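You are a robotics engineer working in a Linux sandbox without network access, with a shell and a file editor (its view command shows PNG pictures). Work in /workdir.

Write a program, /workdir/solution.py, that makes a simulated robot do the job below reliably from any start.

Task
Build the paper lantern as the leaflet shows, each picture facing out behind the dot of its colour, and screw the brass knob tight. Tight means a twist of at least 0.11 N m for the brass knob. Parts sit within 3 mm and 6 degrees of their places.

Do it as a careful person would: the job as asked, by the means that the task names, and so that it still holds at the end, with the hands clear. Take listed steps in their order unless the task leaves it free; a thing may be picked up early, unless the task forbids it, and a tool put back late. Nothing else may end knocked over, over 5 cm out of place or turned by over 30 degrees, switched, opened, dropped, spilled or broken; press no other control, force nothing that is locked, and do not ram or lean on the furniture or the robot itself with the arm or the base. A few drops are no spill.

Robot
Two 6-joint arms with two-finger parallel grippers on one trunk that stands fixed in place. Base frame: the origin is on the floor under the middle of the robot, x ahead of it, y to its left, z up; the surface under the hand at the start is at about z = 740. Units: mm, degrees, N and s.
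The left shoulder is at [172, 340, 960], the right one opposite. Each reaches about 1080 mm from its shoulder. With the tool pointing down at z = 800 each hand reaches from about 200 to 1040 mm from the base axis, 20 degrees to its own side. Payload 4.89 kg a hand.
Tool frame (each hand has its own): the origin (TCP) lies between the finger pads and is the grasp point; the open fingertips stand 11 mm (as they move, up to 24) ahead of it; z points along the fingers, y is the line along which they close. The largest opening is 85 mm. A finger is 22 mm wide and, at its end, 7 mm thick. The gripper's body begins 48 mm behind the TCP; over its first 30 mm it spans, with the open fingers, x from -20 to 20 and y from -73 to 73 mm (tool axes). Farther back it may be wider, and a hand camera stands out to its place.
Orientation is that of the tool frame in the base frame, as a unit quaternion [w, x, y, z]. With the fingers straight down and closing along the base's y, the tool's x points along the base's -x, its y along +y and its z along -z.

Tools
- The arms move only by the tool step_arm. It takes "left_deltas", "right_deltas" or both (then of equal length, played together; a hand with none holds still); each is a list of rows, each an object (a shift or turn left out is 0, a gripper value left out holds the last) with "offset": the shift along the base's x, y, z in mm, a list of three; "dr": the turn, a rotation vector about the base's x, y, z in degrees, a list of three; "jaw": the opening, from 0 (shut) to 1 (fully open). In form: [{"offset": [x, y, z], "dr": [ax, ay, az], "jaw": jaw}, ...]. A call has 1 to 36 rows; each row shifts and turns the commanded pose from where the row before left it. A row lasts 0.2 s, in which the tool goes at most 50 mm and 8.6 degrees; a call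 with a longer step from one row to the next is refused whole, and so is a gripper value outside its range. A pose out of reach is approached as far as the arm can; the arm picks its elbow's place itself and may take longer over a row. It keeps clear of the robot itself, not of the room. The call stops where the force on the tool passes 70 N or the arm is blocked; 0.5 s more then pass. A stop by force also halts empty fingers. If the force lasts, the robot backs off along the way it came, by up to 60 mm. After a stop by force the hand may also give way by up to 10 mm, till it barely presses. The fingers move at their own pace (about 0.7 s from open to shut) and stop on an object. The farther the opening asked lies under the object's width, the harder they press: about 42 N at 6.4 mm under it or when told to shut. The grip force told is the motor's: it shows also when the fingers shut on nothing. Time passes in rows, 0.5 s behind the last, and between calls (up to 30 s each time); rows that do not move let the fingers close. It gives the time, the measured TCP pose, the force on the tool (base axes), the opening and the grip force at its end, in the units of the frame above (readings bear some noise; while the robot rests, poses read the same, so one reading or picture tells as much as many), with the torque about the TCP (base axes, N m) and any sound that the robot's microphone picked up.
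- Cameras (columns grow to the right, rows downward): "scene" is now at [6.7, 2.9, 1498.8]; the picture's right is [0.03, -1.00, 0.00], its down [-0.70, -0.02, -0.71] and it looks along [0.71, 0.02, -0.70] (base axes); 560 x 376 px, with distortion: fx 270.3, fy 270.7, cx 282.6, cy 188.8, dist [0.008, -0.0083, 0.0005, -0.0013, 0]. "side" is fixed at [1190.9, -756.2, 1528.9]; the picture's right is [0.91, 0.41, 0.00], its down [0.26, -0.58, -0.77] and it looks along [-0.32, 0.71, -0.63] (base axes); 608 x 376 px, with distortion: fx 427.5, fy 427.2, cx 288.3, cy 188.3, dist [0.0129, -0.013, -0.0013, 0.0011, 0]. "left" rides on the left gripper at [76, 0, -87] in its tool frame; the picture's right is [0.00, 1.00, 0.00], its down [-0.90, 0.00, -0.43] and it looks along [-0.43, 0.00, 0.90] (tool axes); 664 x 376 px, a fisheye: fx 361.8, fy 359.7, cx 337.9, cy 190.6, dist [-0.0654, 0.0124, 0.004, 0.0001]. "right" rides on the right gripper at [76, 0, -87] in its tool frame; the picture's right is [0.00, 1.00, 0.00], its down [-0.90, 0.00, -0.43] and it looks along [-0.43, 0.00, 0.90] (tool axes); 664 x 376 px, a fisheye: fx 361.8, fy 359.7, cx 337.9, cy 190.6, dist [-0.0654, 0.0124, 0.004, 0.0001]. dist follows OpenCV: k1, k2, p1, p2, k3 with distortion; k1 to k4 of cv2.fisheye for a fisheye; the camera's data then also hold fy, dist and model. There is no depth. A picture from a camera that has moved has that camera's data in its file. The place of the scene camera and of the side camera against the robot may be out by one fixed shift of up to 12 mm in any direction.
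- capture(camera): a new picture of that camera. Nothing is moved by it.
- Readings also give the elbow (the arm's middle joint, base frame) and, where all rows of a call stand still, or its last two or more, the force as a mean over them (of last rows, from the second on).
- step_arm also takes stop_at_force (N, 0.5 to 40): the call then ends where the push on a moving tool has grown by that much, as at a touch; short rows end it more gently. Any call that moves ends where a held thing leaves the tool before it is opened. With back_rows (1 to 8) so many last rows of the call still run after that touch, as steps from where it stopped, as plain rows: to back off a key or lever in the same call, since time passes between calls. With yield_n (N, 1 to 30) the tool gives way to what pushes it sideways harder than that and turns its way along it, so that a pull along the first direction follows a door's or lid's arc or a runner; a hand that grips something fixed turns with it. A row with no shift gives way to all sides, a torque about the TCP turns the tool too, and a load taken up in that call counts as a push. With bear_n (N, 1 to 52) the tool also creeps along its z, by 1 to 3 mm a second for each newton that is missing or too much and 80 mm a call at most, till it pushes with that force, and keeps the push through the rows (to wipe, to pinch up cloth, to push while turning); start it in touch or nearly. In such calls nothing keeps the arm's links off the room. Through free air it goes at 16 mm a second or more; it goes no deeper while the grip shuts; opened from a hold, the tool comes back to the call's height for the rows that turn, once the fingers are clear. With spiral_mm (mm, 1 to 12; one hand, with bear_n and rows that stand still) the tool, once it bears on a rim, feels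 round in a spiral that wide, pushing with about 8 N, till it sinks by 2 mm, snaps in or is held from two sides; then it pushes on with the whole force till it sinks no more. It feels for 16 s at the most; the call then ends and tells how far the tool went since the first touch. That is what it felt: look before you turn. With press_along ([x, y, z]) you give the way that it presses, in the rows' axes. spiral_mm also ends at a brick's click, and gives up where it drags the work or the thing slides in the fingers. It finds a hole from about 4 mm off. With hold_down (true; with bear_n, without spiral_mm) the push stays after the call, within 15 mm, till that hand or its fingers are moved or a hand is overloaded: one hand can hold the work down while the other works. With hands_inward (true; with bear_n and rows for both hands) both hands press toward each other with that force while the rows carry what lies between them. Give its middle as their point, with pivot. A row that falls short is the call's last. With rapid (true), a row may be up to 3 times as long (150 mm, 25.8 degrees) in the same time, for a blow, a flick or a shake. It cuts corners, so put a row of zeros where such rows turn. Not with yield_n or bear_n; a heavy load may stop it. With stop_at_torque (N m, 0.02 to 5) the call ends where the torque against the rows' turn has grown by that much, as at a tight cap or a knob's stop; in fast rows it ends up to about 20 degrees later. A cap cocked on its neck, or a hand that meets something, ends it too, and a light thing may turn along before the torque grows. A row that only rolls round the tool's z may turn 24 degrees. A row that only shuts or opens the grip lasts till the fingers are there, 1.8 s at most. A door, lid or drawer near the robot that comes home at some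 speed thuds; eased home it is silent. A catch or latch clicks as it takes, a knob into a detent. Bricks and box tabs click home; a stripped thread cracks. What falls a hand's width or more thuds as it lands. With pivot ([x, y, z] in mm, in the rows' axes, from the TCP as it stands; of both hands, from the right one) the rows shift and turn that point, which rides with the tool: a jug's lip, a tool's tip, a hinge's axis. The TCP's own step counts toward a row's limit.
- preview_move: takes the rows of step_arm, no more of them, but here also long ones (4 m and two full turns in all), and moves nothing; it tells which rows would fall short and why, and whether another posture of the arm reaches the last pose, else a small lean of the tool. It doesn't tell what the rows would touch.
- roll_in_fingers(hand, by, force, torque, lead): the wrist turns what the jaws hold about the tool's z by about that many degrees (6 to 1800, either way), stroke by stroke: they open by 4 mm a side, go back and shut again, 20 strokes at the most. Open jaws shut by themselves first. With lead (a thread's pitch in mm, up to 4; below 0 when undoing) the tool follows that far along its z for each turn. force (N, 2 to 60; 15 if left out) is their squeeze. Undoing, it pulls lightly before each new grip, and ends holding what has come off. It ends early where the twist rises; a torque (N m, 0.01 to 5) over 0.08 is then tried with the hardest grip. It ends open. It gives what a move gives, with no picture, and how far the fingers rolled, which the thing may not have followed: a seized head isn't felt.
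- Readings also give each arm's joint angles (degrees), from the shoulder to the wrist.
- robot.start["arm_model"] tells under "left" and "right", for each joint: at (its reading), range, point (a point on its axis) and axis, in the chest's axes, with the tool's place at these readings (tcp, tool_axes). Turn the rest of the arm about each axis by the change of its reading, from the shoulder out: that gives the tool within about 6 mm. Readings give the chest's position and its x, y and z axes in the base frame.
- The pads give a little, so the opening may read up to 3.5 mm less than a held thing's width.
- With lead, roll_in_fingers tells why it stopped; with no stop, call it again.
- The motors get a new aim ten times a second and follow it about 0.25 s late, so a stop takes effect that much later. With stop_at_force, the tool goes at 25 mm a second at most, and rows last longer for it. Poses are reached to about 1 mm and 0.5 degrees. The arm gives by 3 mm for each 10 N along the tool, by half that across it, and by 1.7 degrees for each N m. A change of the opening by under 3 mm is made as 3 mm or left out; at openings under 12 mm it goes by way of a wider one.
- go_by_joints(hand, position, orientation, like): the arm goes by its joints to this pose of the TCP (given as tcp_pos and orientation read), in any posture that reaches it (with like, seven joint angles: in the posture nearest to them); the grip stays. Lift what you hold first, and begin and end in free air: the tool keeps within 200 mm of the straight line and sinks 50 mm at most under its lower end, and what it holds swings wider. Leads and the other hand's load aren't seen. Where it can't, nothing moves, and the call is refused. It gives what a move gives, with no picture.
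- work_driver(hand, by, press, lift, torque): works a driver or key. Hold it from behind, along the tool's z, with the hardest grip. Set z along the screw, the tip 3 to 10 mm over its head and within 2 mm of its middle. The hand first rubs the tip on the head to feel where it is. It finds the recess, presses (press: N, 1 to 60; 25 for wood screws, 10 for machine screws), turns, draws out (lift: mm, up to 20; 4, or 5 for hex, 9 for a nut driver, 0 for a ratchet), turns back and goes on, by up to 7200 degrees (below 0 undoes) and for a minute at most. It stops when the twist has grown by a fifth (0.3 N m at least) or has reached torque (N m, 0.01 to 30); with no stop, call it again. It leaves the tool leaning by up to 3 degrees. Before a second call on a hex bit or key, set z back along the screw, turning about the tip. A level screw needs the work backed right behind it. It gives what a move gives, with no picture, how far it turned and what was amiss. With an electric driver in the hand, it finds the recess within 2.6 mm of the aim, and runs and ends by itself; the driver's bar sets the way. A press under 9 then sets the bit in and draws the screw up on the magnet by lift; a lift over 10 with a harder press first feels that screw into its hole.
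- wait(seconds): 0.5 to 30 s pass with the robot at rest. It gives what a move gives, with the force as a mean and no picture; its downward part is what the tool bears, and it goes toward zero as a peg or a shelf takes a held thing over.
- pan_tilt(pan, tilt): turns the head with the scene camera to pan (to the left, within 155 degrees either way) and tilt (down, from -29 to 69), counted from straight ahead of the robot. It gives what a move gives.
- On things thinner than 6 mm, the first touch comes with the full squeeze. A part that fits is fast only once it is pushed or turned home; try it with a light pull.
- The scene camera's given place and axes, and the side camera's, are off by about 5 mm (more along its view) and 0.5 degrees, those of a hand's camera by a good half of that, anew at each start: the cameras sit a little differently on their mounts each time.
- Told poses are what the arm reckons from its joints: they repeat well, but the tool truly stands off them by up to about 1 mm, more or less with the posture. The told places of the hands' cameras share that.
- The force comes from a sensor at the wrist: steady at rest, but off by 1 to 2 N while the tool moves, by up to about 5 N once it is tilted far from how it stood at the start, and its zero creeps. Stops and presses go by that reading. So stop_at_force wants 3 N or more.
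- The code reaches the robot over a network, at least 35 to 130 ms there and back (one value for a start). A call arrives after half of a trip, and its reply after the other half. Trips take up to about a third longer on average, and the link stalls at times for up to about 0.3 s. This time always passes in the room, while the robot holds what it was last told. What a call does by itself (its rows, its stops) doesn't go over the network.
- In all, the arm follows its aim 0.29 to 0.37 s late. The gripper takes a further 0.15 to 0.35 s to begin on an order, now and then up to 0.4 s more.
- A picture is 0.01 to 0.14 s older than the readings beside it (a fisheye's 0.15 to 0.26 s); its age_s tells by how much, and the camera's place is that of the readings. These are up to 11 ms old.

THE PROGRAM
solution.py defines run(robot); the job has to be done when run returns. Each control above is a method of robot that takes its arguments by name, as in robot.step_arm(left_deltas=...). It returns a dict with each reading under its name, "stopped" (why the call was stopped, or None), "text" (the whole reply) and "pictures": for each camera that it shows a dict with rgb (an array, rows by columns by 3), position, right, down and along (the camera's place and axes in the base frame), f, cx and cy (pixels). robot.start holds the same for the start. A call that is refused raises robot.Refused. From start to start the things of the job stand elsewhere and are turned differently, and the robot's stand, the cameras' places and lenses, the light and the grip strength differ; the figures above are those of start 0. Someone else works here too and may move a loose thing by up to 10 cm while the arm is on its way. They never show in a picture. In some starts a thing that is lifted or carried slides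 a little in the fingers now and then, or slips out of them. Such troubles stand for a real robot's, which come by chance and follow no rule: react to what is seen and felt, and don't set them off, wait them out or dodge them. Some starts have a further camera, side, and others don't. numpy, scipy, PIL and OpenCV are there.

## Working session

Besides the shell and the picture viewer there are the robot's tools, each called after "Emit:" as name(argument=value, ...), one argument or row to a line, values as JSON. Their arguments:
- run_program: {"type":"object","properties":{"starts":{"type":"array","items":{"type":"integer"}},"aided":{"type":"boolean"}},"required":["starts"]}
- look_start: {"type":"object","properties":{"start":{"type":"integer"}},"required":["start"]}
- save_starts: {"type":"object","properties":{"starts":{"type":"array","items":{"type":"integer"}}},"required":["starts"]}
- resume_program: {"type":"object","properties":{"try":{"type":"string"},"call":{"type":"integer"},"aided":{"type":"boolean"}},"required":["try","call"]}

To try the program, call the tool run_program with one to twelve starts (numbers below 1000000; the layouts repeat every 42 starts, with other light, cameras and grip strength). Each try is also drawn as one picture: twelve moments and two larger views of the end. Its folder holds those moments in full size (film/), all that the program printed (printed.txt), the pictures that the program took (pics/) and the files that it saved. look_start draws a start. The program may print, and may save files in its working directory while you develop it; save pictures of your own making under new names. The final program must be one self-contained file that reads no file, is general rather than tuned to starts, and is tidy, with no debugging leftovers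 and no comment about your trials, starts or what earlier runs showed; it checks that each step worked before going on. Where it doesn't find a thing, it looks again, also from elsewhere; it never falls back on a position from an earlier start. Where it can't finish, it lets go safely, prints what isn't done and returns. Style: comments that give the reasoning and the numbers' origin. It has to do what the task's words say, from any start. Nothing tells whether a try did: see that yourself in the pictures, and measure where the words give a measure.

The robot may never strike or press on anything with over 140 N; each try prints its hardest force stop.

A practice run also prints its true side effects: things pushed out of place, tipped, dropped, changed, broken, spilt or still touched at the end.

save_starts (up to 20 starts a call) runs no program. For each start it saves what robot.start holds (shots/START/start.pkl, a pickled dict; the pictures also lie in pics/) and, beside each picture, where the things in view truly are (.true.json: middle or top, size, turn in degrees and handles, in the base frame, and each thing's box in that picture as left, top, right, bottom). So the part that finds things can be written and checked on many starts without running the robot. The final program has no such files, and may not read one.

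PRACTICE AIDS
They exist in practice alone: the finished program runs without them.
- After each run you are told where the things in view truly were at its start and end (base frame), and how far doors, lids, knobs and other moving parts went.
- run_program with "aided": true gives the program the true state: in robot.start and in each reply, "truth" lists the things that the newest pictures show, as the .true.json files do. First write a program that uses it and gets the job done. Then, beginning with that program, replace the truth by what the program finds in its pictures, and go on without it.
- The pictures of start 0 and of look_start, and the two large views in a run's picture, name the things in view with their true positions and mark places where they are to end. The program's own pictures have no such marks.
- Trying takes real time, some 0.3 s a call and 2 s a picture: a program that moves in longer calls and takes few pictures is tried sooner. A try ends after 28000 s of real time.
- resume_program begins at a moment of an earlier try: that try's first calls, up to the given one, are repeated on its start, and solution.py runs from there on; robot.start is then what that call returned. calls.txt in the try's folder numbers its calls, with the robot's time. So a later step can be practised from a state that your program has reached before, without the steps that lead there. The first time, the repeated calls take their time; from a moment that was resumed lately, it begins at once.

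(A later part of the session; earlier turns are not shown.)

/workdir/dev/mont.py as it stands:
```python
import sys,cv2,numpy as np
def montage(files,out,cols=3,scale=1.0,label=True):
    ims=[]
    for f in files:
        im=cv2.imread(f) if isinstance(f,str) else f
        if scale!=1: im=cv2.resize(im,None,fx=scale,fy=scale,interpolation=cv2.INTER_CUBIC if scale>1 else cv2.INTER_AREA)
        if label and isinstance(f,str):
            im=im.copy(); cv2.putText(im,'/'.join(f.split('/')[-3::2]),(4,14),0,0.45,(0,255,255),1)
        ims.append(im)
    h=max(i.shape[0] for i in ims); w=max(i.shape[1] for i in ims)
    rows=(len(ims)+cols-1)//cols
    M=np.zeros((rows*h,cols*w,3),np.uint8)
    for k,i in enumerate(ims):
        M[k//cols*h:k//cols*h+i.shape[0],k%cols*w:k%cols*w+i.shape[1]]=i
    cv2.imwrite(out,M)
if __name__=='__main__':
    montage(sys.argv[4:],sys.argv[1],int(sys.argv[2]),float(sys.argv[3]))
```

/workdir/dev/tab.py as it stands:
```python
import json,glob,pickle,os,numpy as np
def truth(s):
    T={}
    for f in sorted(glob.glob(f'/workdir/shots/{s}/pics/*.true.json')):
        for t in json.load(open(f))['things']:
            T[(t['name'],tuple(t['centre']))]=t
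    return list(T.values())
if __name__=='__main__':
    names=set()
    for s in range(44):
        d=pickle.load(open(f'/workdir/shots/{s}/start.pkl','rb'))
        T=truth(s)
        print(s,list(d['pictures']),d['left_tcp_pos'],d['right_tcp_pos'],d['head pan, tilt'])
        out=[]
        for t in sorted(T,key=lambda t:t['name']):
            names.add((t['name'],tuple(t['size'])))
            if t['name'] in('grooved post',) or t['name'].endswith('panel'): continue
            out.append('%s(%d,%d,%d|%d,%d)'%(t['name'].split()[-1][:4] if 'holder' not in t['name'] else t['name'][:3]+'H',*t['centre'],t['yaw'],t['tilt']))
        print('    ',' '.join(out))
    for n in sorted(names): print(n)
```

View /tmp/m.png

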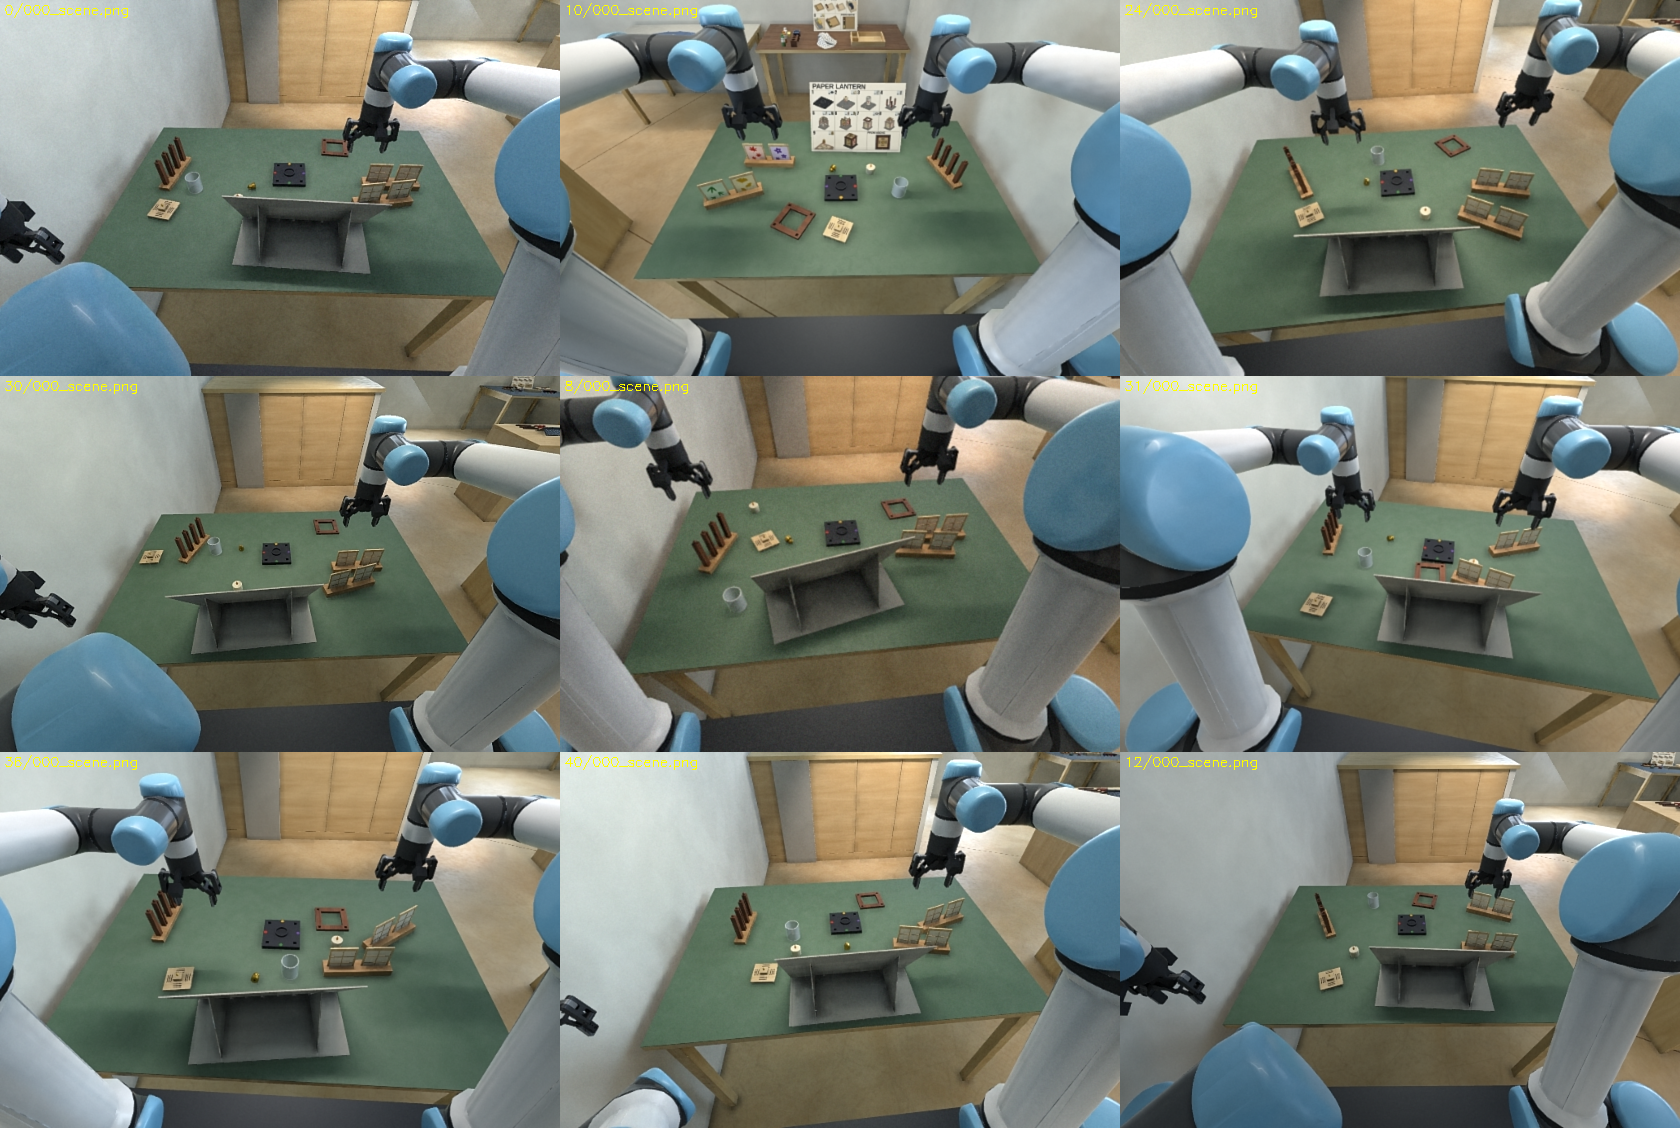

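View /tmp/m2.png

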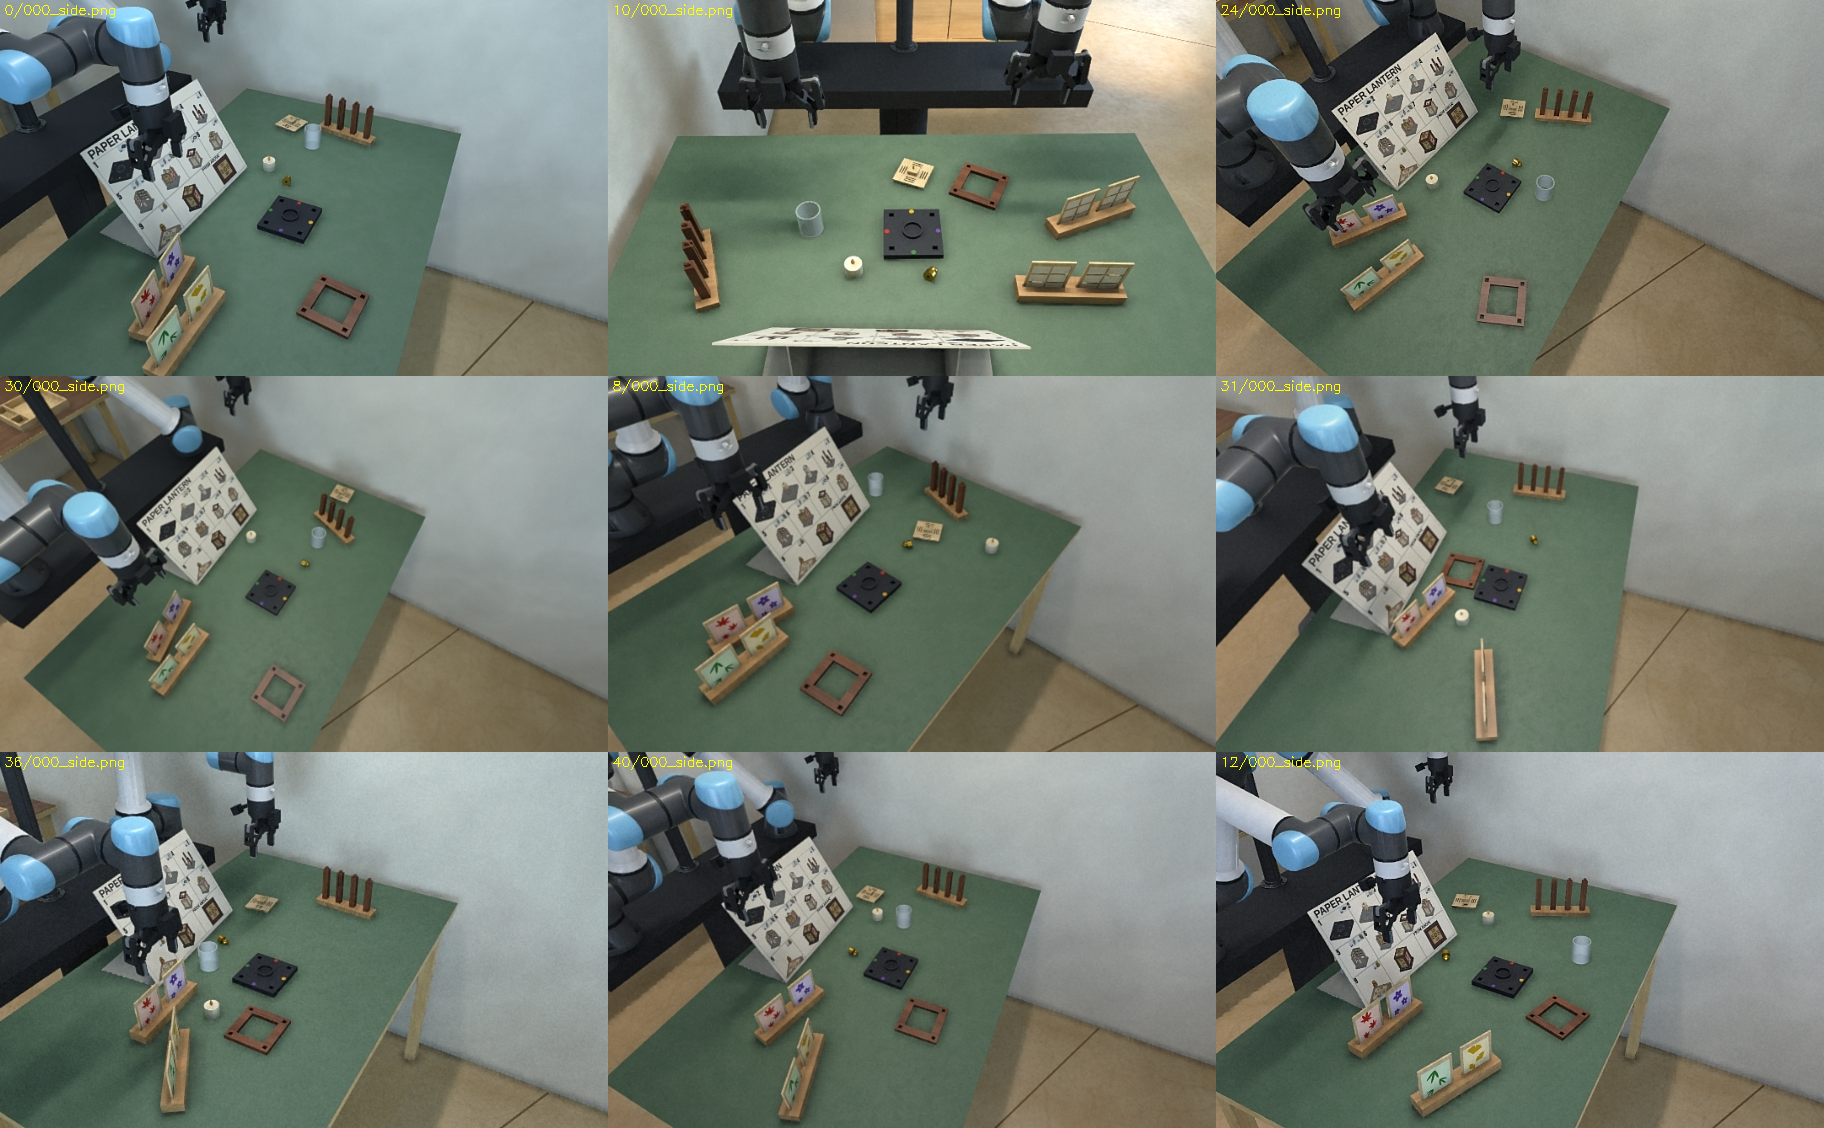

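```bash
cd /workdir; cat > solution.py <<'E'
import numpy as np, os, sys, json
from scipy.spatial.transform import Rotation as Rot
def quat2R(q): return Rot.from_quat([q[1],q[2],q[3],q[0]]).as_matrix()
DOWN=np.diag([-1.,1,-1])
def Rz(a): return Rot.from_euler('z',a,degrees=True).as_matrix()
def Ry(a): return Rot.from_euler('y',a,degrees=True).as_matrix()
def run(robot):
    print(os.getcwd(), os.listdir('.'), os.path.exists('/workdir/dev/tab.py'))
    print([m for m in dir(robot) if not m.startswith('_')])
    st={'r':robot.start}
    print(json.dumps(robot.start.get('truth')))
    def move(h,p,R,jaw=None):
        r=st['r']; p0=np.array(r[h+'_tcp_pos']); R0=quat2R(r[h+'_orientation'])
        d=np.array(p)-p0; w=Rot.from_matrix(R@R0.T).as_rotvec(degrees=True)
        n=int(max(np.linalg.norm(d)/45,np.linalg.norm(w)/8))+1
        rows=[dict(offset=list(d/n),dr=list(w/n)) for _ in range(n)]
        if jaw is not None: rows[0]['jaw']=jaw
        st['r']=robot.step_arm(**{h+'_deltas':rows})
        print(h,p,st['r'][h+'_tcp_pos'],st['r']['stopped'],list(st['r']['pictures']))
    move('right',[620,-60,1080],DOWN)
    print(st['r']['text']); print(st['r'].keys())
    for y in (-170,-60,50):
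        move('right',[720,y,1000],Ry(-45)@DOWN)
        r=robot.capture(camera='right')
    print(r['text']); print(r.keys())
    for y in (50,-60,-170):
        move('right',[770,y,930],Ry(-45)@DOWN)
        r=robot.capture(camera='right')
    print(json.dumps(r.get('truth')))
E
```

```text
(no output)
```

Emit:
run_program(
  starts=[10],
  aided=true,
)

```text
start 10: the program ran to its end; ended at 13 s after 13 calls; force stops 0; side effects: none; picture: runs/005_start10/film.png
truly, at the start (base frame, mm): battery candle middle [746.0, -130.0, 765.0], turned -69.0 degrees; frosted glass chimney middle [626.0, -234.0, 773.0], turned 86.0 degrees; grooved post middle [668.0, -475.0, 812.0], turned -70.0 degrees; grooved post middle [715.0, -459.0, 812.0], turned -160.0 degrees; grooved post middle [763.0, -442.0, 812.0], turned 110.0 degrees; grooved post middle [810.0, -425.0, 812.0], turned -160.0 degrees; yellow ginkgo panel middle [627.0, 370.0, 800.0], turned -69.0 degrees; red maple panel middle [806.0, 370.0, 800.0], turned -92.0 degrees; green bamboo panel middle [589.0, 471.0, 800.0], turned -69.0 degrees; purple violet panel middle [802.0, 262.0, 800.0], turned -92.0 degrees; top frame middle [496.0, 177.0, 745.0], turned -117.0 degrees; lantern lid middle [454.0, 11.0, 757.0], turned -23.0 degrees; brass knob middle [756.0, 37.0, 751.0], turned 112.0 degrees; panel holder middle [608.0, 420.0, 754.0], turned -69.0 degrees; post holder middle [739.0, -450.0, 749.0], turned -70.0 degrees; iron lantern base middle [650.0, 0.0, 753.0], turned -90.0 degrees
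truly, at the end (base frame, mm): battery candle middle [746.0, -130.0, 765.0], turned -69.0 degrees; frosted glass chimney middle [626.0, -234.0, 773.0], turned 86.0 degrees; grooved post middle [668.0, -475.0, 812.0], turned -70.0 degrees; grooved post middle [715.0, -459.0, 812.0], turned -160.0 degrees; grooved post middle [763.0, -442.0, 812.0], turned 110.0 degrees; grooved post middle [810.0, -425.0, 812.0], turned -160.0 degrees; yellow ginkgo panel middle [627.0, 370.0, 800.0], turned -69.0 degrees; red maple panel middle [806.0, 370.0, 800.0], turned -92.0 degrees; green bamboo panel middle [589.0, 471.0, 800.0], turned -69.0 degrees; purple violet panel middle [802.0, 262.0, 800.0], turned -92.0 degrees; top frame middle [496.0, 177.0, 745.0], turned -117.0 degrees; lantern lid middle [454.0, 11.0, 757.0], turned -23.0 degrees; brass knob middle [756.0, 37.0, 751.0], turned 112.0 degrees; leaflet middle [977.0, -76.0, 873.0], turned -91.0 degrees; iron lantern base middle [650.0, 0.0, 753.0], turned -90.0 degrees; post holder middle [739.0, -450.0, 749.0], turned -70.0 degrees
, 'truth', 'pictures'])
right [770, 50, 930] [769.1, 50.5, 930.6] None []
right [770, -60, 930] [770.5, -58.9, 929.3] None []
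right [770, -170, 930] [770.0, -170.2, 929.8] None []
[{"name": "battery candle", "centre": [746.0, -130.0, 765.0], "size": [38.0, 38.0, 50.0], "yaw": -69.0, "tilt": 0, "foot_top_z": [740.0, 790.0]}, {"name": "frosted glass chimney", "centre": [626.0, -234.0, 773.0], "size": [55.0, 55.0, 66.0], "yaw": 86.0, "tilt": 0, "foot_top_z": [740.0, 806.0]}, {"name": "grooved post", "centre": [668.0, -475.0, 812.0], "size": [18.0, 18.0, 130.0], "yaw": -70.0, "tilt": 0, "foot_top_z": [747.0, 877.0]}, {"name": "grooved post", "centre": [715.0, -459.0, 812.0], "size": [18.0, 18.0, 130.0], "yaw": -160.0, "tilt": 0, "foot_top_z": [747.0, 877.0]}, {"name": "grooved post", "centre": [763.0, -442.0, 812.0], "size": [18.0, 18.0, 130.0], "yaw": 110.0, "tilt": 0, "foot_top_z": [747.0, 877.0]}, {"name": "grooved post", "centre": [810.0, -425.0, 812.0], "size": [18.0, 18.0, 130.0], "yaw": -160.0, "tilt": 0, "foot_top_z": [747.0, 877.0]}, {"name": "yellow ginkgo panel", "centre": [627.0, 370.0, 800.0], "size": [85.0, 4.0, 108.0], "yaw": -69.0, "tilt": 0, "foot_top_z": [746.0, 854.0]}, {"name": "red maple panel", "centre": [806.0, 370.0, 800.0], "size": [85.0, 4.0, 108.0], "yaw": -92.0, "tilt": 0, "foot_top_z": [746.0, 854.0]}, {"name": "green bamboo panel", "centre": [589.0, 471.0, 800.0], "size": [85.0, 4.0, 108.0], "yaw": -69.0, "tilt": 0, "foot_top_z": [746.0, 854.0]}, {"name": "purple violet panel", "centre": [802.0, 262.0, 800.0], "size": [85.0, 4.0, 108.0], "yaw": -92.0, "tilt": 0, "foot_top_z": [746.0, 854.0]}, {"name": "top frame", "centre": [496.0, 177.0, 745.0], "size": [120.0, 120.0, 11.0], "yaw": -117.0, "tilt": 0, "foot_top_z": [740.0, 751.0]}, {"name": "lantern lid", "centre": [454.0, 11.0, 757.0], "size": [84.0, 84.0, 35.0], "yaw": -23.0, "tilt": 0, "foot_top_z": [740.0, 775.0]},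 {"name": "brass knob", "centre": [756.0, 37.0, 751.0], "size": [25.0, 25.0, 33.0], "yaw": 112.0, "tilt": 103, "foot_top_z": [733.0, 769.0]}, {"name": "leaflet", "centre": [977.0, -76.0, 873.0], "size": [420.0, 193.0, 265.0], "yaw": -91.0, "tilt": 0, "foot_top_z": [740.0, 1005.0]}, {"name": "iron lantern base", "centre": [650.0, 0.0, 753.0], "size": [132.0, 132.0, 26.0], "yaw": -90.0, "tilt": 0, "foot_top_z": [740.0, 766.0]}, {"name": "post holder", "centre": [739.0, -450.0, 749.0], "size": [44.0, 200.0, 18.0], "yaw": -70.0, "tilt": 0, "foot_top_z": [740.0, 758.0]}]
```

```bash
cd /workdir; ls runs/005_start10 runs/005_start10/*/; cut -c1-400 runs/005_start10/printed.txt; cat runs/005_start10/calls.txt | cut -c1-200; cd runs/005_start10/pics; python3 /workdir/dev/mont.py /tmp/m.png 2 1.4 $(ls *right.png | tail -6)
```

```text
runs/005_start10:
calls.txt
film
film.png
pics
printed.txt
solution.py

runs/005_start10/film/:
00_0s.png
01_0s.png
02_5s.png
03_5s.png
04_5s.png
05_5s.png
06_12s.png
07_12s.png
08_12s.png
09_12s.png
10_13s.png
11_13s.png

runs/005_start10/pics/:
000_left.json
000_left.png
000_right.json
000_right.png
000_scene.json
000_scene.png
000_side.json
000_side.png
003_right.json
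003_right.png
006_right.json
006_right.png
008_right.json
008_right.png
010_right.json
010_right.png
013_right.json
013_right.png
015_right.json
015_right.png
/workdir/runs/005_start10 ['.link', 'solution.py', 'printed.txt', 'pics'] True
['Refused', 'start']
[{"name": "battery candle", "centre": [746.0, -130.0, 765.0], "size": [38.0, 38.0, 50.0], "yaw": -69.0, "tilt": 0, "foot_top_z": [740.0, 790.0]}, {"name": "frosted glass chimney", "centre": [626.0, -234.0, 773.0], "size": [55.0, 55.0, 66.0], "yaw": 86.0, "tilt": 0, "foot_top_z": [740.0, 806.0]}, {"name": "grooved post", "centre": [668.0, -475.0, 812.0], "size": [18.0, 18.0, 130.0], "yaw": -70.0, "
right [620, -60, 1080] [619.7, -60.1, 1079.8] None []
clock: 1.7
left_tcp_pos: [572.1, 236.3, 1069.0]
left_orientation: [0.0, -0.001, 1.0, 0.0]
left_ft_force: [-0.1, 0.4, -0.2]
left_wrist_torque: [-0.08, -0.02, -0.02]
left_finger_gap: 85.2
left_grip_force: 0.1
left_joint angles: [5.5, 5.7, 0.0, 94.9, 100.6, 90.0, 5.6]
left_elbow: [101.1, 409.0, 1382.9]
right_tcp_pos: [619.7, -60.1, 1079.8]
right_orientation: [0.0, 0.0, 1.0, -0.001]
right_ft_force: [0.0, -0.2, 0.0]
right_wrist_torque: [0.03, 0.01, -0.01]
right_finger_gap: 85.2
right_grip_force: 0.1
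right_joint angles: [21.2, 22.3, 0.0, 72.3, 94.5, 90.1, 21.2]
right_elbow: [208.1, -355.1, 1352.8]
right joints allow a turn about the tool's z of: [150.0, -190.0]
chest position: [-0.1, 0.0, 960.0]
chest axes: [[1.0, 0.0001, 0.0001], [-0.0001, 1.0, 0.0], [-0.0001, 0.0, 1.0]]
head pan, tilt: [-0.6, 49.4]
dict_keys(['stopped', 'text', 'clock', 'left_tcp_pos', 'left_orientation', 'left_ft_force', 'left_wrist_torque', 'left_finger_gap', 'left_grip_force', 'left_joint angles', 'left_elbow', 'right_tcp_pos', 'right_orientation', 'right_ft_force', 'right_wrist_torque', 'right_finger_gap', 'right_grip_force', 'right_joint angles', 'right_elbow', "right joints allow a turn about the tool's z of", 'chest p
right [720, -170, 1000] [720.1, -169.9, 1000.5] None []
right [720, -60, 1000] [719.8, -59.6, 999.7] None []
right [720, 50, 1000] [720.5, 48.7, 999.8] None []
taken
dict_keys(['stopped', 'text', 'taken', 'truth', 'pictures'])
right [770, 50, 930] [769.1, 50.5, 930.6] None []
right [770, -60, 930] [770.5, -58.9, 929.3] None []
right [770, -170, 930] [770.0, -170.2, 929.8] None []
[{"name": "battery candle", "centre": [746.0, -130.0, 765.0], "size": [38.0, 38.0, 50.0], "yaw": -69.0, "tilt": 0, "foot_top_z": [740.0, 790.0]}, {"name": "frosted glass chimney", "centre": [626.0, -234.0, 773.0], "size": [55.0, 55.0, 66.0], "yaw": 86.0, "tilt": 0, "foot_top_z": [740.0, 806.0]}, {"name": "grooved post", "centre": [668.0, -475.0, 812.0], "size": [18.0, 18.0, 130.0], "yaw": -70.0, "
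1 1.7 s step_arm
2 3.9 s step_arm
3 3.9 s capture
4 5.2 s step_arm
5 5.3 s capture
6 7.4 s step_arm
7 7.5 s capture
8 9.4 s step_arm
9 9.5 s capture
10 11.6 s step_arm
11 11.6 s capture
12 12.9 s step_arm
13 13.0 s capture
```

View /tmp/m.png

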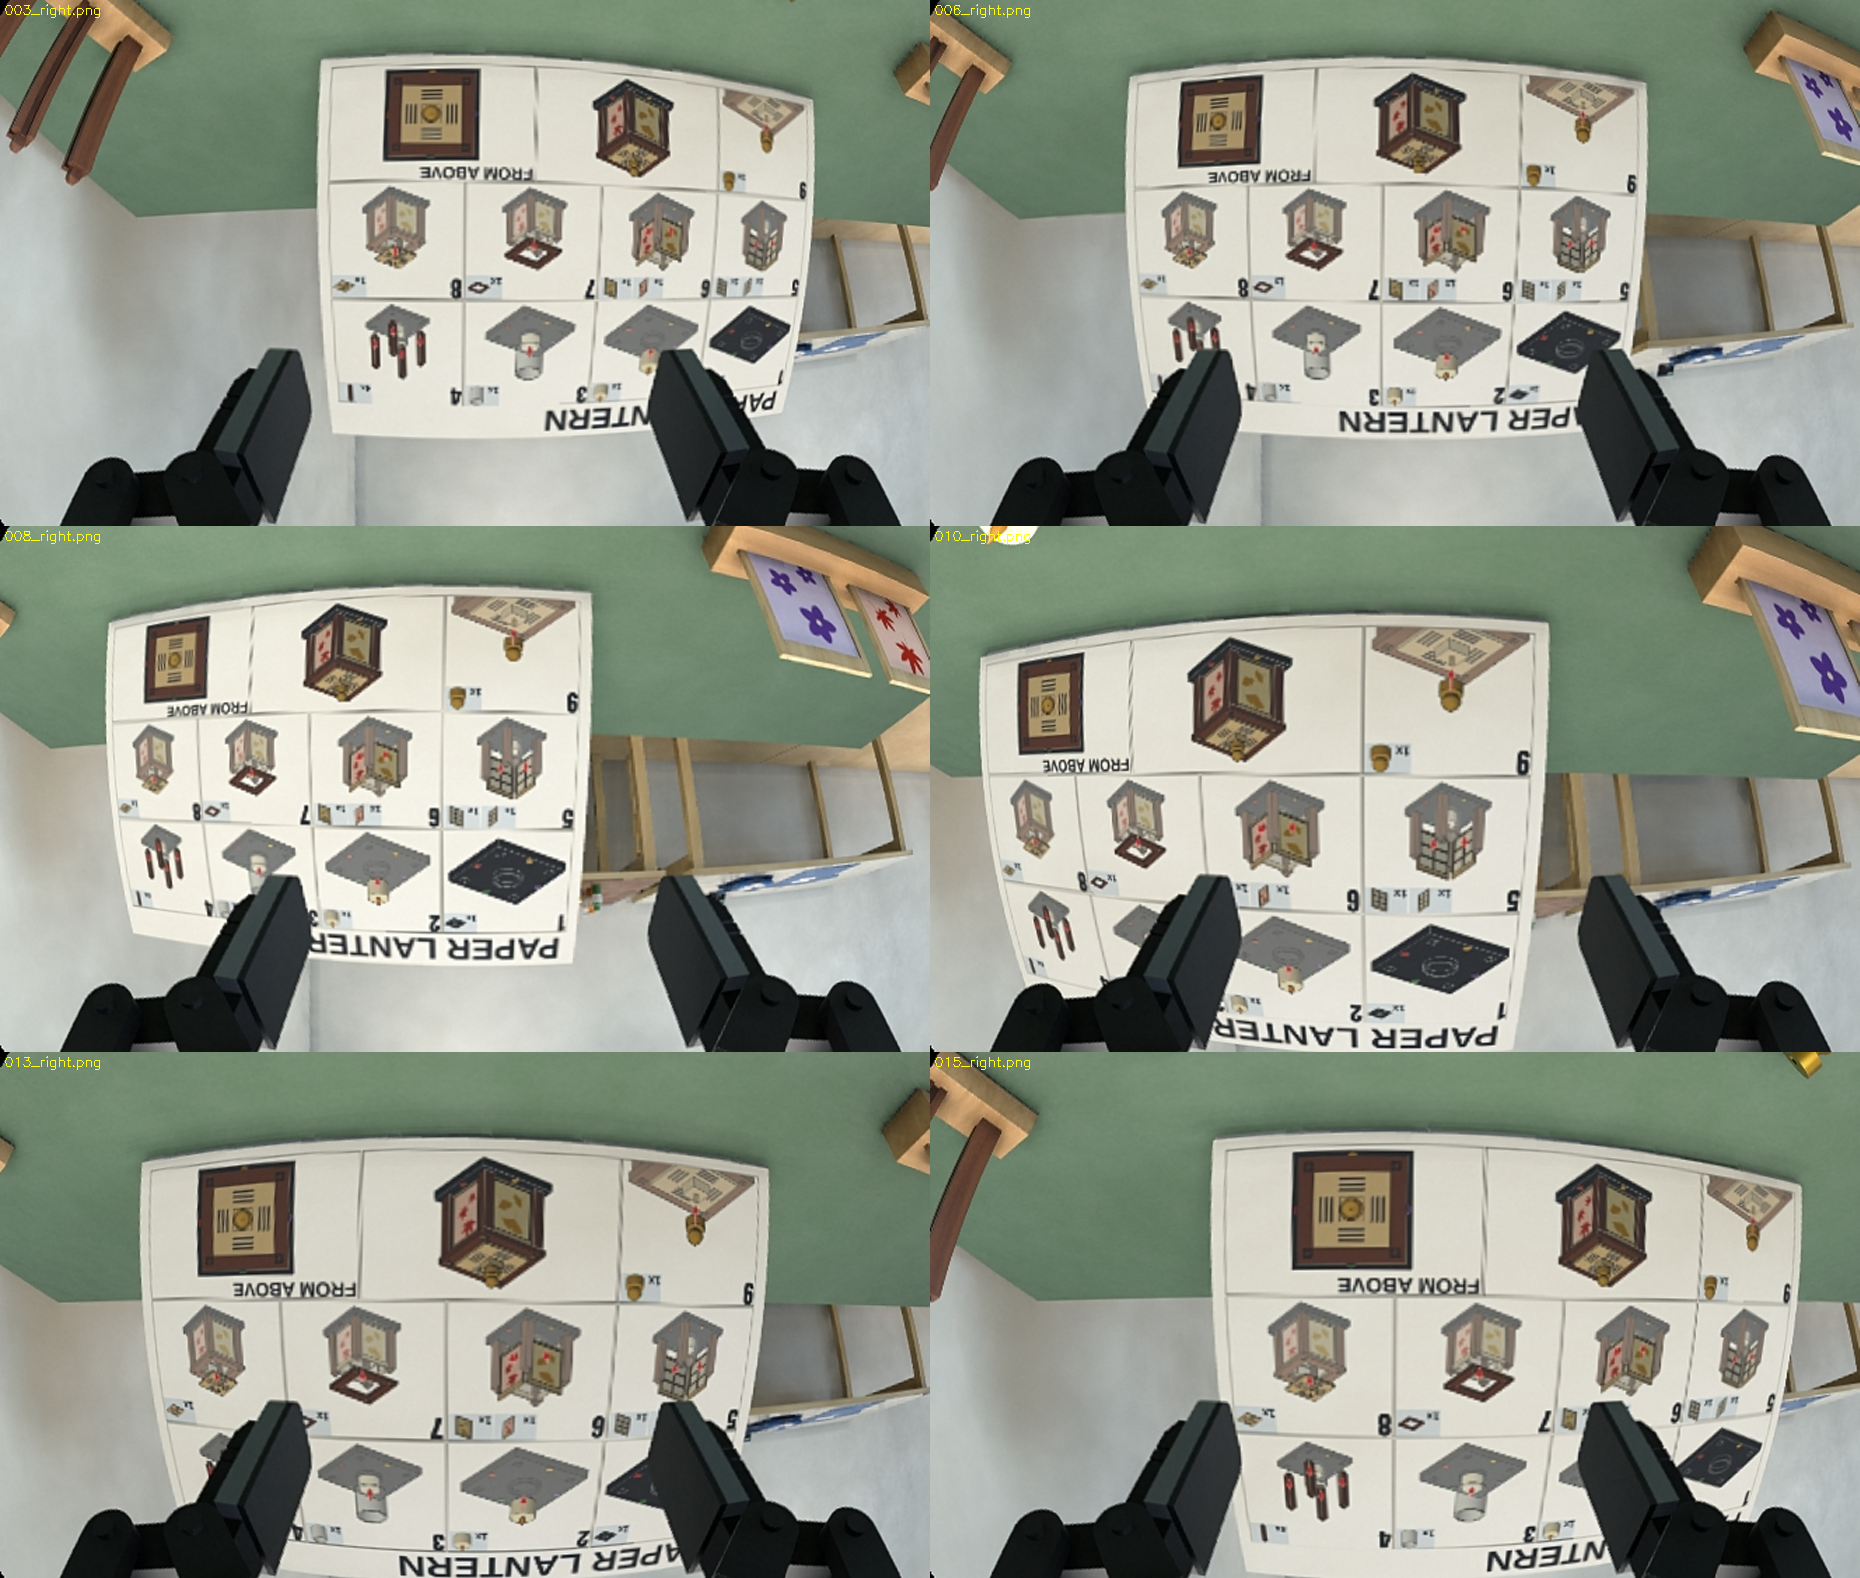

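```bash
cd /workdir; cat > dev/lib.py <<'E'
import numpy as np, json, cv2, pickle
from scipy.spatial.transform import Rotation as Rot
def quat2R(q): return Rot.from_quat([q[1],q[2],q[3],q[0]]).as_matrix()
DOWN=np.diag([-1.,1,-1])
def Rz(a): return Rot.from_euler('z',a,degrees=True).as_matrix()
def Ry(a): return Rot.from_euler('y',a,degrees=True).as_matrix()
def Rx(a): return Rot.from_euler('x',a,degrees=True).as_matrix()
CAM_AT=np.array([76,0,-87.]); CAM_ALONG=np.array([-0.431,0,0.9023])
class Cam:
    def __init__(s,p,rgb=None):
        s.pos=np.array(p['position'],float); s.R=np.array([p['right'],p['down'],p['along']],float)
        u,_,vt=np.linalg.svd(s.R); s.R=u@vt
        s.f=p['f']; s.fy=p.get('fy',p['f']); s.cx=p['cx']; s.cy=p['cy']; s.d=np.array(p.get('dist',[0]*5),float); s.fish=p.get('model')=='fisheye'
        s.rgb=p.get('rgb',rgb)
    def proj(s,P):
        c=(np.asarray(P,float)-s.pos)@s.R.T
        if s.fish:
            r=np.hypot(c[...,0],c[...,1])+1e-9; t=np.arctan2(r,c[...,2]); t2=t*t
            k=t*(1+t2*(s.d[0]+t2*(s.d[1]+t2*(s.d[2]+t2*s.d[3]))))/r
            x,y=c[...,0]*k,c[...,1]*k
        else:
            a,b=c[...,0]/c[...,2],c[...,1]/c[...,2]; r2=a*a+b*b; k1,k2,p1,p2,k3=s.d
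            k=1+r2*(k1+r2*(k2+r2*k3)); x=a*k+2*p1*a*b+p2*(r2+2*a*a); y=b*k+p1*(r2+2*b*b)+2*p2*a*b
        return np.stack([s.f*x+s.cx,s.fy*y+s.cy],-1)
    def ray(s,uv):
        uv=np.asarray(uv,float); K=np.array([[s.f,0,s.cx],[0,s.fy,s.cy],[0,0,1]])
        f=cv2.fisheye.undistortPoints if s.fish else cv2.undistortPoints
        n=f(uv.reshape(-1,1,2),K,s.d).reshape(uv.shape)
        d=np.concatenate([n,np.ones(n.shape[:-1]+(1,))],-1)@s.R
        return d/np.linalg.norm(d,axis=-1,keepdims=True)
    def onz(s,uv,z):
        d=s.ray(uv); return s.pos+d*((z-s.pos[2])/d[...,2:3])
    def plane(s,o,ex,ey,w,h,res):
        a=np.arange(-w/2,w/2,res)+res/2; b=np.arange(-h/2,h/2,res)+res/2
        P=np.asarray(o)+a[None,:,None]*np.asarray(ex)-b[:,None,None]*np.asarray(ey)
        uv=s.proj(P).astype(np.float32)
        return cv2.remap(s.rgb,uv[...,0],uv[...,1],cv2.INTER_CUBIC)
def load(f):
    return Cam(json.load(open(f.replace('.png','.json'))),cv2.imread(f)[...,::-1].copy())
class Dev:
    def __init__(s,robot): s.robot=robot; s.r=robot.start; s.n=0
    def pose(s,h): return np.array(s.r[h+'_tcp_pos']),quat2R(s.r[h+'_orientation'])
    def move(s,h,p,R=None,jaw=None,step=45,hold=0,**kw):
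        p0,R0=s.pose(h); R=R0 if R is None else R
        d=np.array(p)-p0; w=Rot.from_matrix(R@R0.T).as_rotvec(degrees=True)
        n=int(max(np.linalg.norm(d)/step,np.linalg.norm(w)/8))+1
        rows=[dict(offset=list(d/n),dr=list(w/n)) for _ in range(n)]+[{} for _ in range(hold)]
        if jaw is not None: rows[0]['jaw']=jaw
        s.r=s.robot.step_arm(**{h+'_deltas':rows},**kw)
        s.say(h,np.round(p,1)); return s.r
    def say(s,h,*a):
        r=s.r; print(h[0],*a,'->',r[h+'_tcp_pos'],'F',r[h+'_ft_force'],'T',r[h+'_wrist_torque'],'gap',r[h+'_finger_gap'],r[h+'_grip_force'],r['stopped'] or '',*[f'{k}:{v}' for k,v in r.items() if not k.startswith(('left','right','chest','head','text','clock','pictures','truth','stopped'))])
    def jaw(s,h,mm):
        s.r=s.robot.step_arm(**{h+'_deltas':[dict(jaw=mm/85)]}); s.say(h,'jaw',mm)
    def view(s,h,target,dist,R):
        s.move(h,np.array(target)-R@(CAM_AT+CAM_ALONG*dist),R)
    def snap(s,h,name):
        p=s.robot.capture(camera=h); s.truth=p.get('truth'); p=p['pictures'][h]
        cv2.imwrite(name+'.png',p['rgb'][...,::-1])
        d={k:(np.asarray(v).tolist()) for k,v in p.items() if k!='rgb'}
        if h in('left','right'): d['tcp']=s.r[h+'_tcp_pos']; d['quat']=s.r[h+'_orientation']
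        json.dump(d,open(name+'.json','w')); return Cam(p)
E
cat > solution.py <<'E'
import sys; sys.path.insert(0,'/workdir/dev')
from lib import *
def run(robot):
    D=Dev(robot)
    V=Ry(25.5)@DOWN   # camera straight down
    D.move('left',[572,400,1069])
    D.move('right',[620,-60,1050])
    D.view('right',[650,0,760],190,V); D.snap('right','base_top')
    D.view('right',[650,0,755],180,Ry(-15)@DOWN); D.snap('right','base_obl')
    D.view('right',[756,37,750],150,V); D.snap('right','knob_top')
    D.view('right',[756,37,750],160,Ry(-15)@DOWN); D.snap('right','knob_obl')
    D.move('right',[720,0,900],DOWN)
    D.view('right',[746,-130,765],180,Ry(-20)@DOWN); D.snap('right','candle_obl')
    D.move('right',[700,-130,930],DOWN)
    D.view('right',[626,-234,775],200,Ry(-10)@DOWN); D.snap('right','chim_obl')
    D.view('right',[626,-234,805],170,V); D.snap('right','chim_top')
    D.move('right',[700,-300,1000],DOWN)
    D.view('right',[739,-450,877],150,Rz(-70)@V); D.snap('right','posts_top')
    D.view('right',[739,-450,850],200,Rz(-70)@Ry(-20)@DOWN); D.snap('right','posts_obl')
    D.move('right',[700,-300,1000],DOWN)
    D.move('right',[500,0,950],DOWN)
    D.view('right',[454,11,760],160,V); D.snap('right','lid_top')
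    D.view('right',[454,11,755],170,Ry(-15)@DOWN); D.snap('right','lid_obl')
    D.move('right',[600,-300,1000],DOWN)
    D.view('left',[496,177,750],180,V); D.snap('left','frame_top')
    D.view('left',[496,177,745],180,Ry(-15)@DOWN); D.snap('left','frame_obl')
    D.move('left',[572,300,1000],DOWN)
    D.view('left',[804,316,854],170,V); D.snap('left','pan_top')
    D.view('left',[804,316,810],230,Ry(-20)@DOWN); D.snap('left','pan_obl')
    D.move('left',[700,400,1000],DOWN)
    D.view('left',[608,420,810],230,Rz(21)@Ry(60)@DOWN); D.snap('left','pan_back')
E
```

```text
(no output)
```

Emit:
run_program(
  starts=[10],
)

```text
start 10: the program ran to its end; ended at 53 s after 42 calls; force stops 0; side effects: none; picture: runs/006_start10/film.png
truly, at the start (base frame, mm): battery candle middle [746.0, -130.0, 765.0], turned -69.0 degrees; frosted glass chimney middle [626.0, -234.0, 773.0], turned 86.0 degrees; grooved post middle [668.0, -475.0, 812.0], turned -70.0 degrees; grooved post middle [715.0, -459.0, 812.0], turned -160.0 degrees; grooved post middle [763.0, -442.0, 812.0], turned 110.0 degrees; grooved post middle [810.0, -425.0, 812.0], turned -160.0 degrees; yellow ginkgo panel middle [627.0, 370.0, 800.0], turned -69.0 degrees; red maple panel middle [806.0, 370.0, 800.0], turned -92.0 degrees; green bamboo panel middle [589.0, 471.0, 800.0], turned -69.0 degrees; purple violet panel middle [802.0, 262.0, 800.0], turned -92.0 degrees; top frame middle [496.0, 177.0, 745.0], turned -117.0 degrees; lantern lid middle [454.0, 11.0, 757.0], turned -23.0 degrees; brass knob middle [756.0, 37.0, 751.0], turned 112.0 degrees; panel holder middle [608.0, 420.0, 754.0], turned -69.0 degrees; post holder middle [739.0, -450.0, 749.0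], turned -70.0 degrees; iron lantern base middle [650.0, 0.0, 753.0], turned -90.0 degrees
truly, at the end (base frame, mm): battery candle middle [746.0, -130.0, 765.0], turned -69.0 degrees; frosted glass chimney middle [626.0, -234.0, 773.0], turned 86.0 degrees; grooved post middle [668.0, -475.0, 812.0], turned -70.0 degrees; grooved post middle [715.0, -459.0, 812.0], turned -160.0 degrees; grooved post middle [763.0, -442.0, 812.0], turned 110.0 degrees; grooved post middle [810.0, -425.0, 812.0], turned -160.0 degrees; yellow ginkgo panel middle [627.0, 370.0, 800.0], turned -69.0 degrees; red maple panel middle [806.0, 370.0, 800.0], turned -92.0 degrees; green bamboo panel middle [589.0, 471.0, 800.0], turned -69.0 degrees; purple violet panel middle [802.0, 262.0, 800.0], turned -92.0 degrees; top frame middle [496.0, 177.0, 745.0], turned -117.0 degrees; lantern lid middle [454.0, 11.0, 757.0], turned -23.0 degrees; brass knob middle [756.0, 37.0, 751.0], turned 112.0 degrees; panel holder middle [608.0, 420.0, 754.0], turned -69.0 degrees; panel holder middle [804.0, 316.0, 754.0], turned -92.0 degrees; post holder middle [739.0, -450.0, 749.0], turned -70.0 degrees
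, 0.04, -0.02] gap 85.2 0.0 
r [720   0 900] -> [719.6, 0.4, 899.4] F [0.5, -0.1, -0.7] T [0.02, 0.1, -0.01] gap 85.2 0.0 
r [ 718.7 -130.   835.3] -> [718.8, -130.2, 835.6] F [-0.1, 0.0, 0.5] T [-0.02, 0.06, -0.01] gap 85.2 0.1 
r [ 700 -130  930] -> [699.8, -130.1, 929.5] F [0.4, -0.2, -0.3] T [0.03, 0.08, -0.01] gap 85.2 0.1 
r [ 599.7 -234.   865.3] -> [599.7, -233.8, 865.4] F [0.1, -0.2, 0.0] T [0.02, 0.03, 0.0] gap 85.2 0.0 
r [ 657.  -234.   863.7] -> [657.6, -233.7, 864.6] F [1.0, -0.1, 0.2] T [-0.02, 0.11, 0.03] gap 85.2 0.0 
r [ 700 -300 1000] -> [699.9, -300.6, 999.3] F [0.6, -0.3, -0.1] T [0.03, 0.11, 0.0] gap 85.2 0.0 
r [ 749.6 -479.2  915.7] -> [746.1, -465.0, 921.6] F [0.8, 1.3, 0.2] T [-0.2, 0.08, 0.08] gap 85.2 0.1 stopped in row 10 (right hand): the arm was blocked (forearm on something outside); the commanded pose is now the measured one the right forearm leant on something, up to 43 N: stops so far:1
r [ 724.8 -411.   934.3] -> [724.9, -413.0, 934.4] F [-0.4, -1.2, 0.1] T [0.14, -0.01, 0.05] gap 85.2 0.1  the right forearm leant on something, up to 15 N: stops so far:1
r [ 700 -300 1000] -> [699.5, -298.8, 1000.4] F [0.3, -0.2, 0.0] T [0.03, 0.06, -0.02] gap 85.2 0.0  stops so far:1
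r [500   0 950] -> [499.3, -0.3, 949.9] F [0.5, -0.6, -0.2] T [0.09, 0.09, 0.01] gap 85.2 0.1  stops so far:1
r [485.1  11.  808.7] -> [485.3, 10.4, 808.4] F [0.9, -0.3, 0.4] T [0.06, 0.07, 0.02] gap 85.2 0.0  stops so far:1
r [439.5  11.  819.8] -> [440.4, 11.7, 819.8] F [-0.1, -0.5, -0.4] T [0.07, 0.0, 0.01] gap 85.2 0.1  stops so far:1
r [ 600 -300 1000] -> [599.6, -300.1, 1000.5] F [0.2, 0.0, 0.5] T [-0.04, 0.06, -0.01] gap 85.2 0.1  stops so far:1
l [527.  177.  818.7] -> [527.0, 177.1, 818.8] F [2.1, 0.9, 0.8] T [-0.1, 0.24, 0.07] gap 85.2 0.0  stops so far:1
l [475.  177.  817.4] -> [474.2, 177.3, 818.4] F [-0.9, -0.8, -1.4] T [0.12, -0.18, 0.03] gap 85.2 0.0  stops so far:1
l [ 572  300 1000] -> [571.9, 300.0, 1000.2] F [-0.1, 0.4, -0.4] T [-0.05, -0.03, -0.04] gap 85.2 0.0  stops so far:1
l [835.  316.  912.7] -> [834.7, 315.7, 911.8] F [1.1, 1.0, 1.6] T [-0.12, 0.1, 0.09] gap 85.2 0.1  stops so far:1
l [741.  316.  915.3] -> [742.2, 316.7, 915.6] F [-0.4, -1.4, -1.0] T [0.21, -0.14, 0.03] gap 85.2 0.2  stops so far:1
l [ 700  400 1000] -> [699.2, 399.5, 1000.4] F [0.2, -0.7, -0.9] T [0.13, 0.02, -0.02] gap 85.2 0.1  stops so far:1
l [694.7 453.3 890.3] -> [694.6, 453.3, 889.1] F [2.6, -0.6, 3.1] T [0.24, -0.15, -0.08] gap 85.2 0.0  stops so far:1
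```

```bash
cd /workdir/runs/006_start10; ls; python3 /workdir/dev/mont.py /tmp/m.png 2 1.3 base_top.png base_obl.png knob_top.png knob_obl.png candle_obl.png chim_obl.png
```

```text
base_obl.json
base_obl.png
base_top.json
base_top.png
calls.txt
candle_obl.json
candle_obl.png
chim_obl.json
chim_obl.png
chim_top.json
chim_top.png
film
film.png
frame_obl.json
frame_obl.png
frame_top.json
frame_top.png
knob_obl.json
knob_obl.png
knob_top.json
knob_top.png
lid_obl.json
lid_obl.png
lid_top.json
lid_top.png
pan_back.json
pan_back.png
pan_obl.json
pan_obl.png
pan_top.json
pan_top.png
pics
posts_obl.json
posts_obl.png
posts_top.json
posts_top.png
printed.txt
solution.py
```

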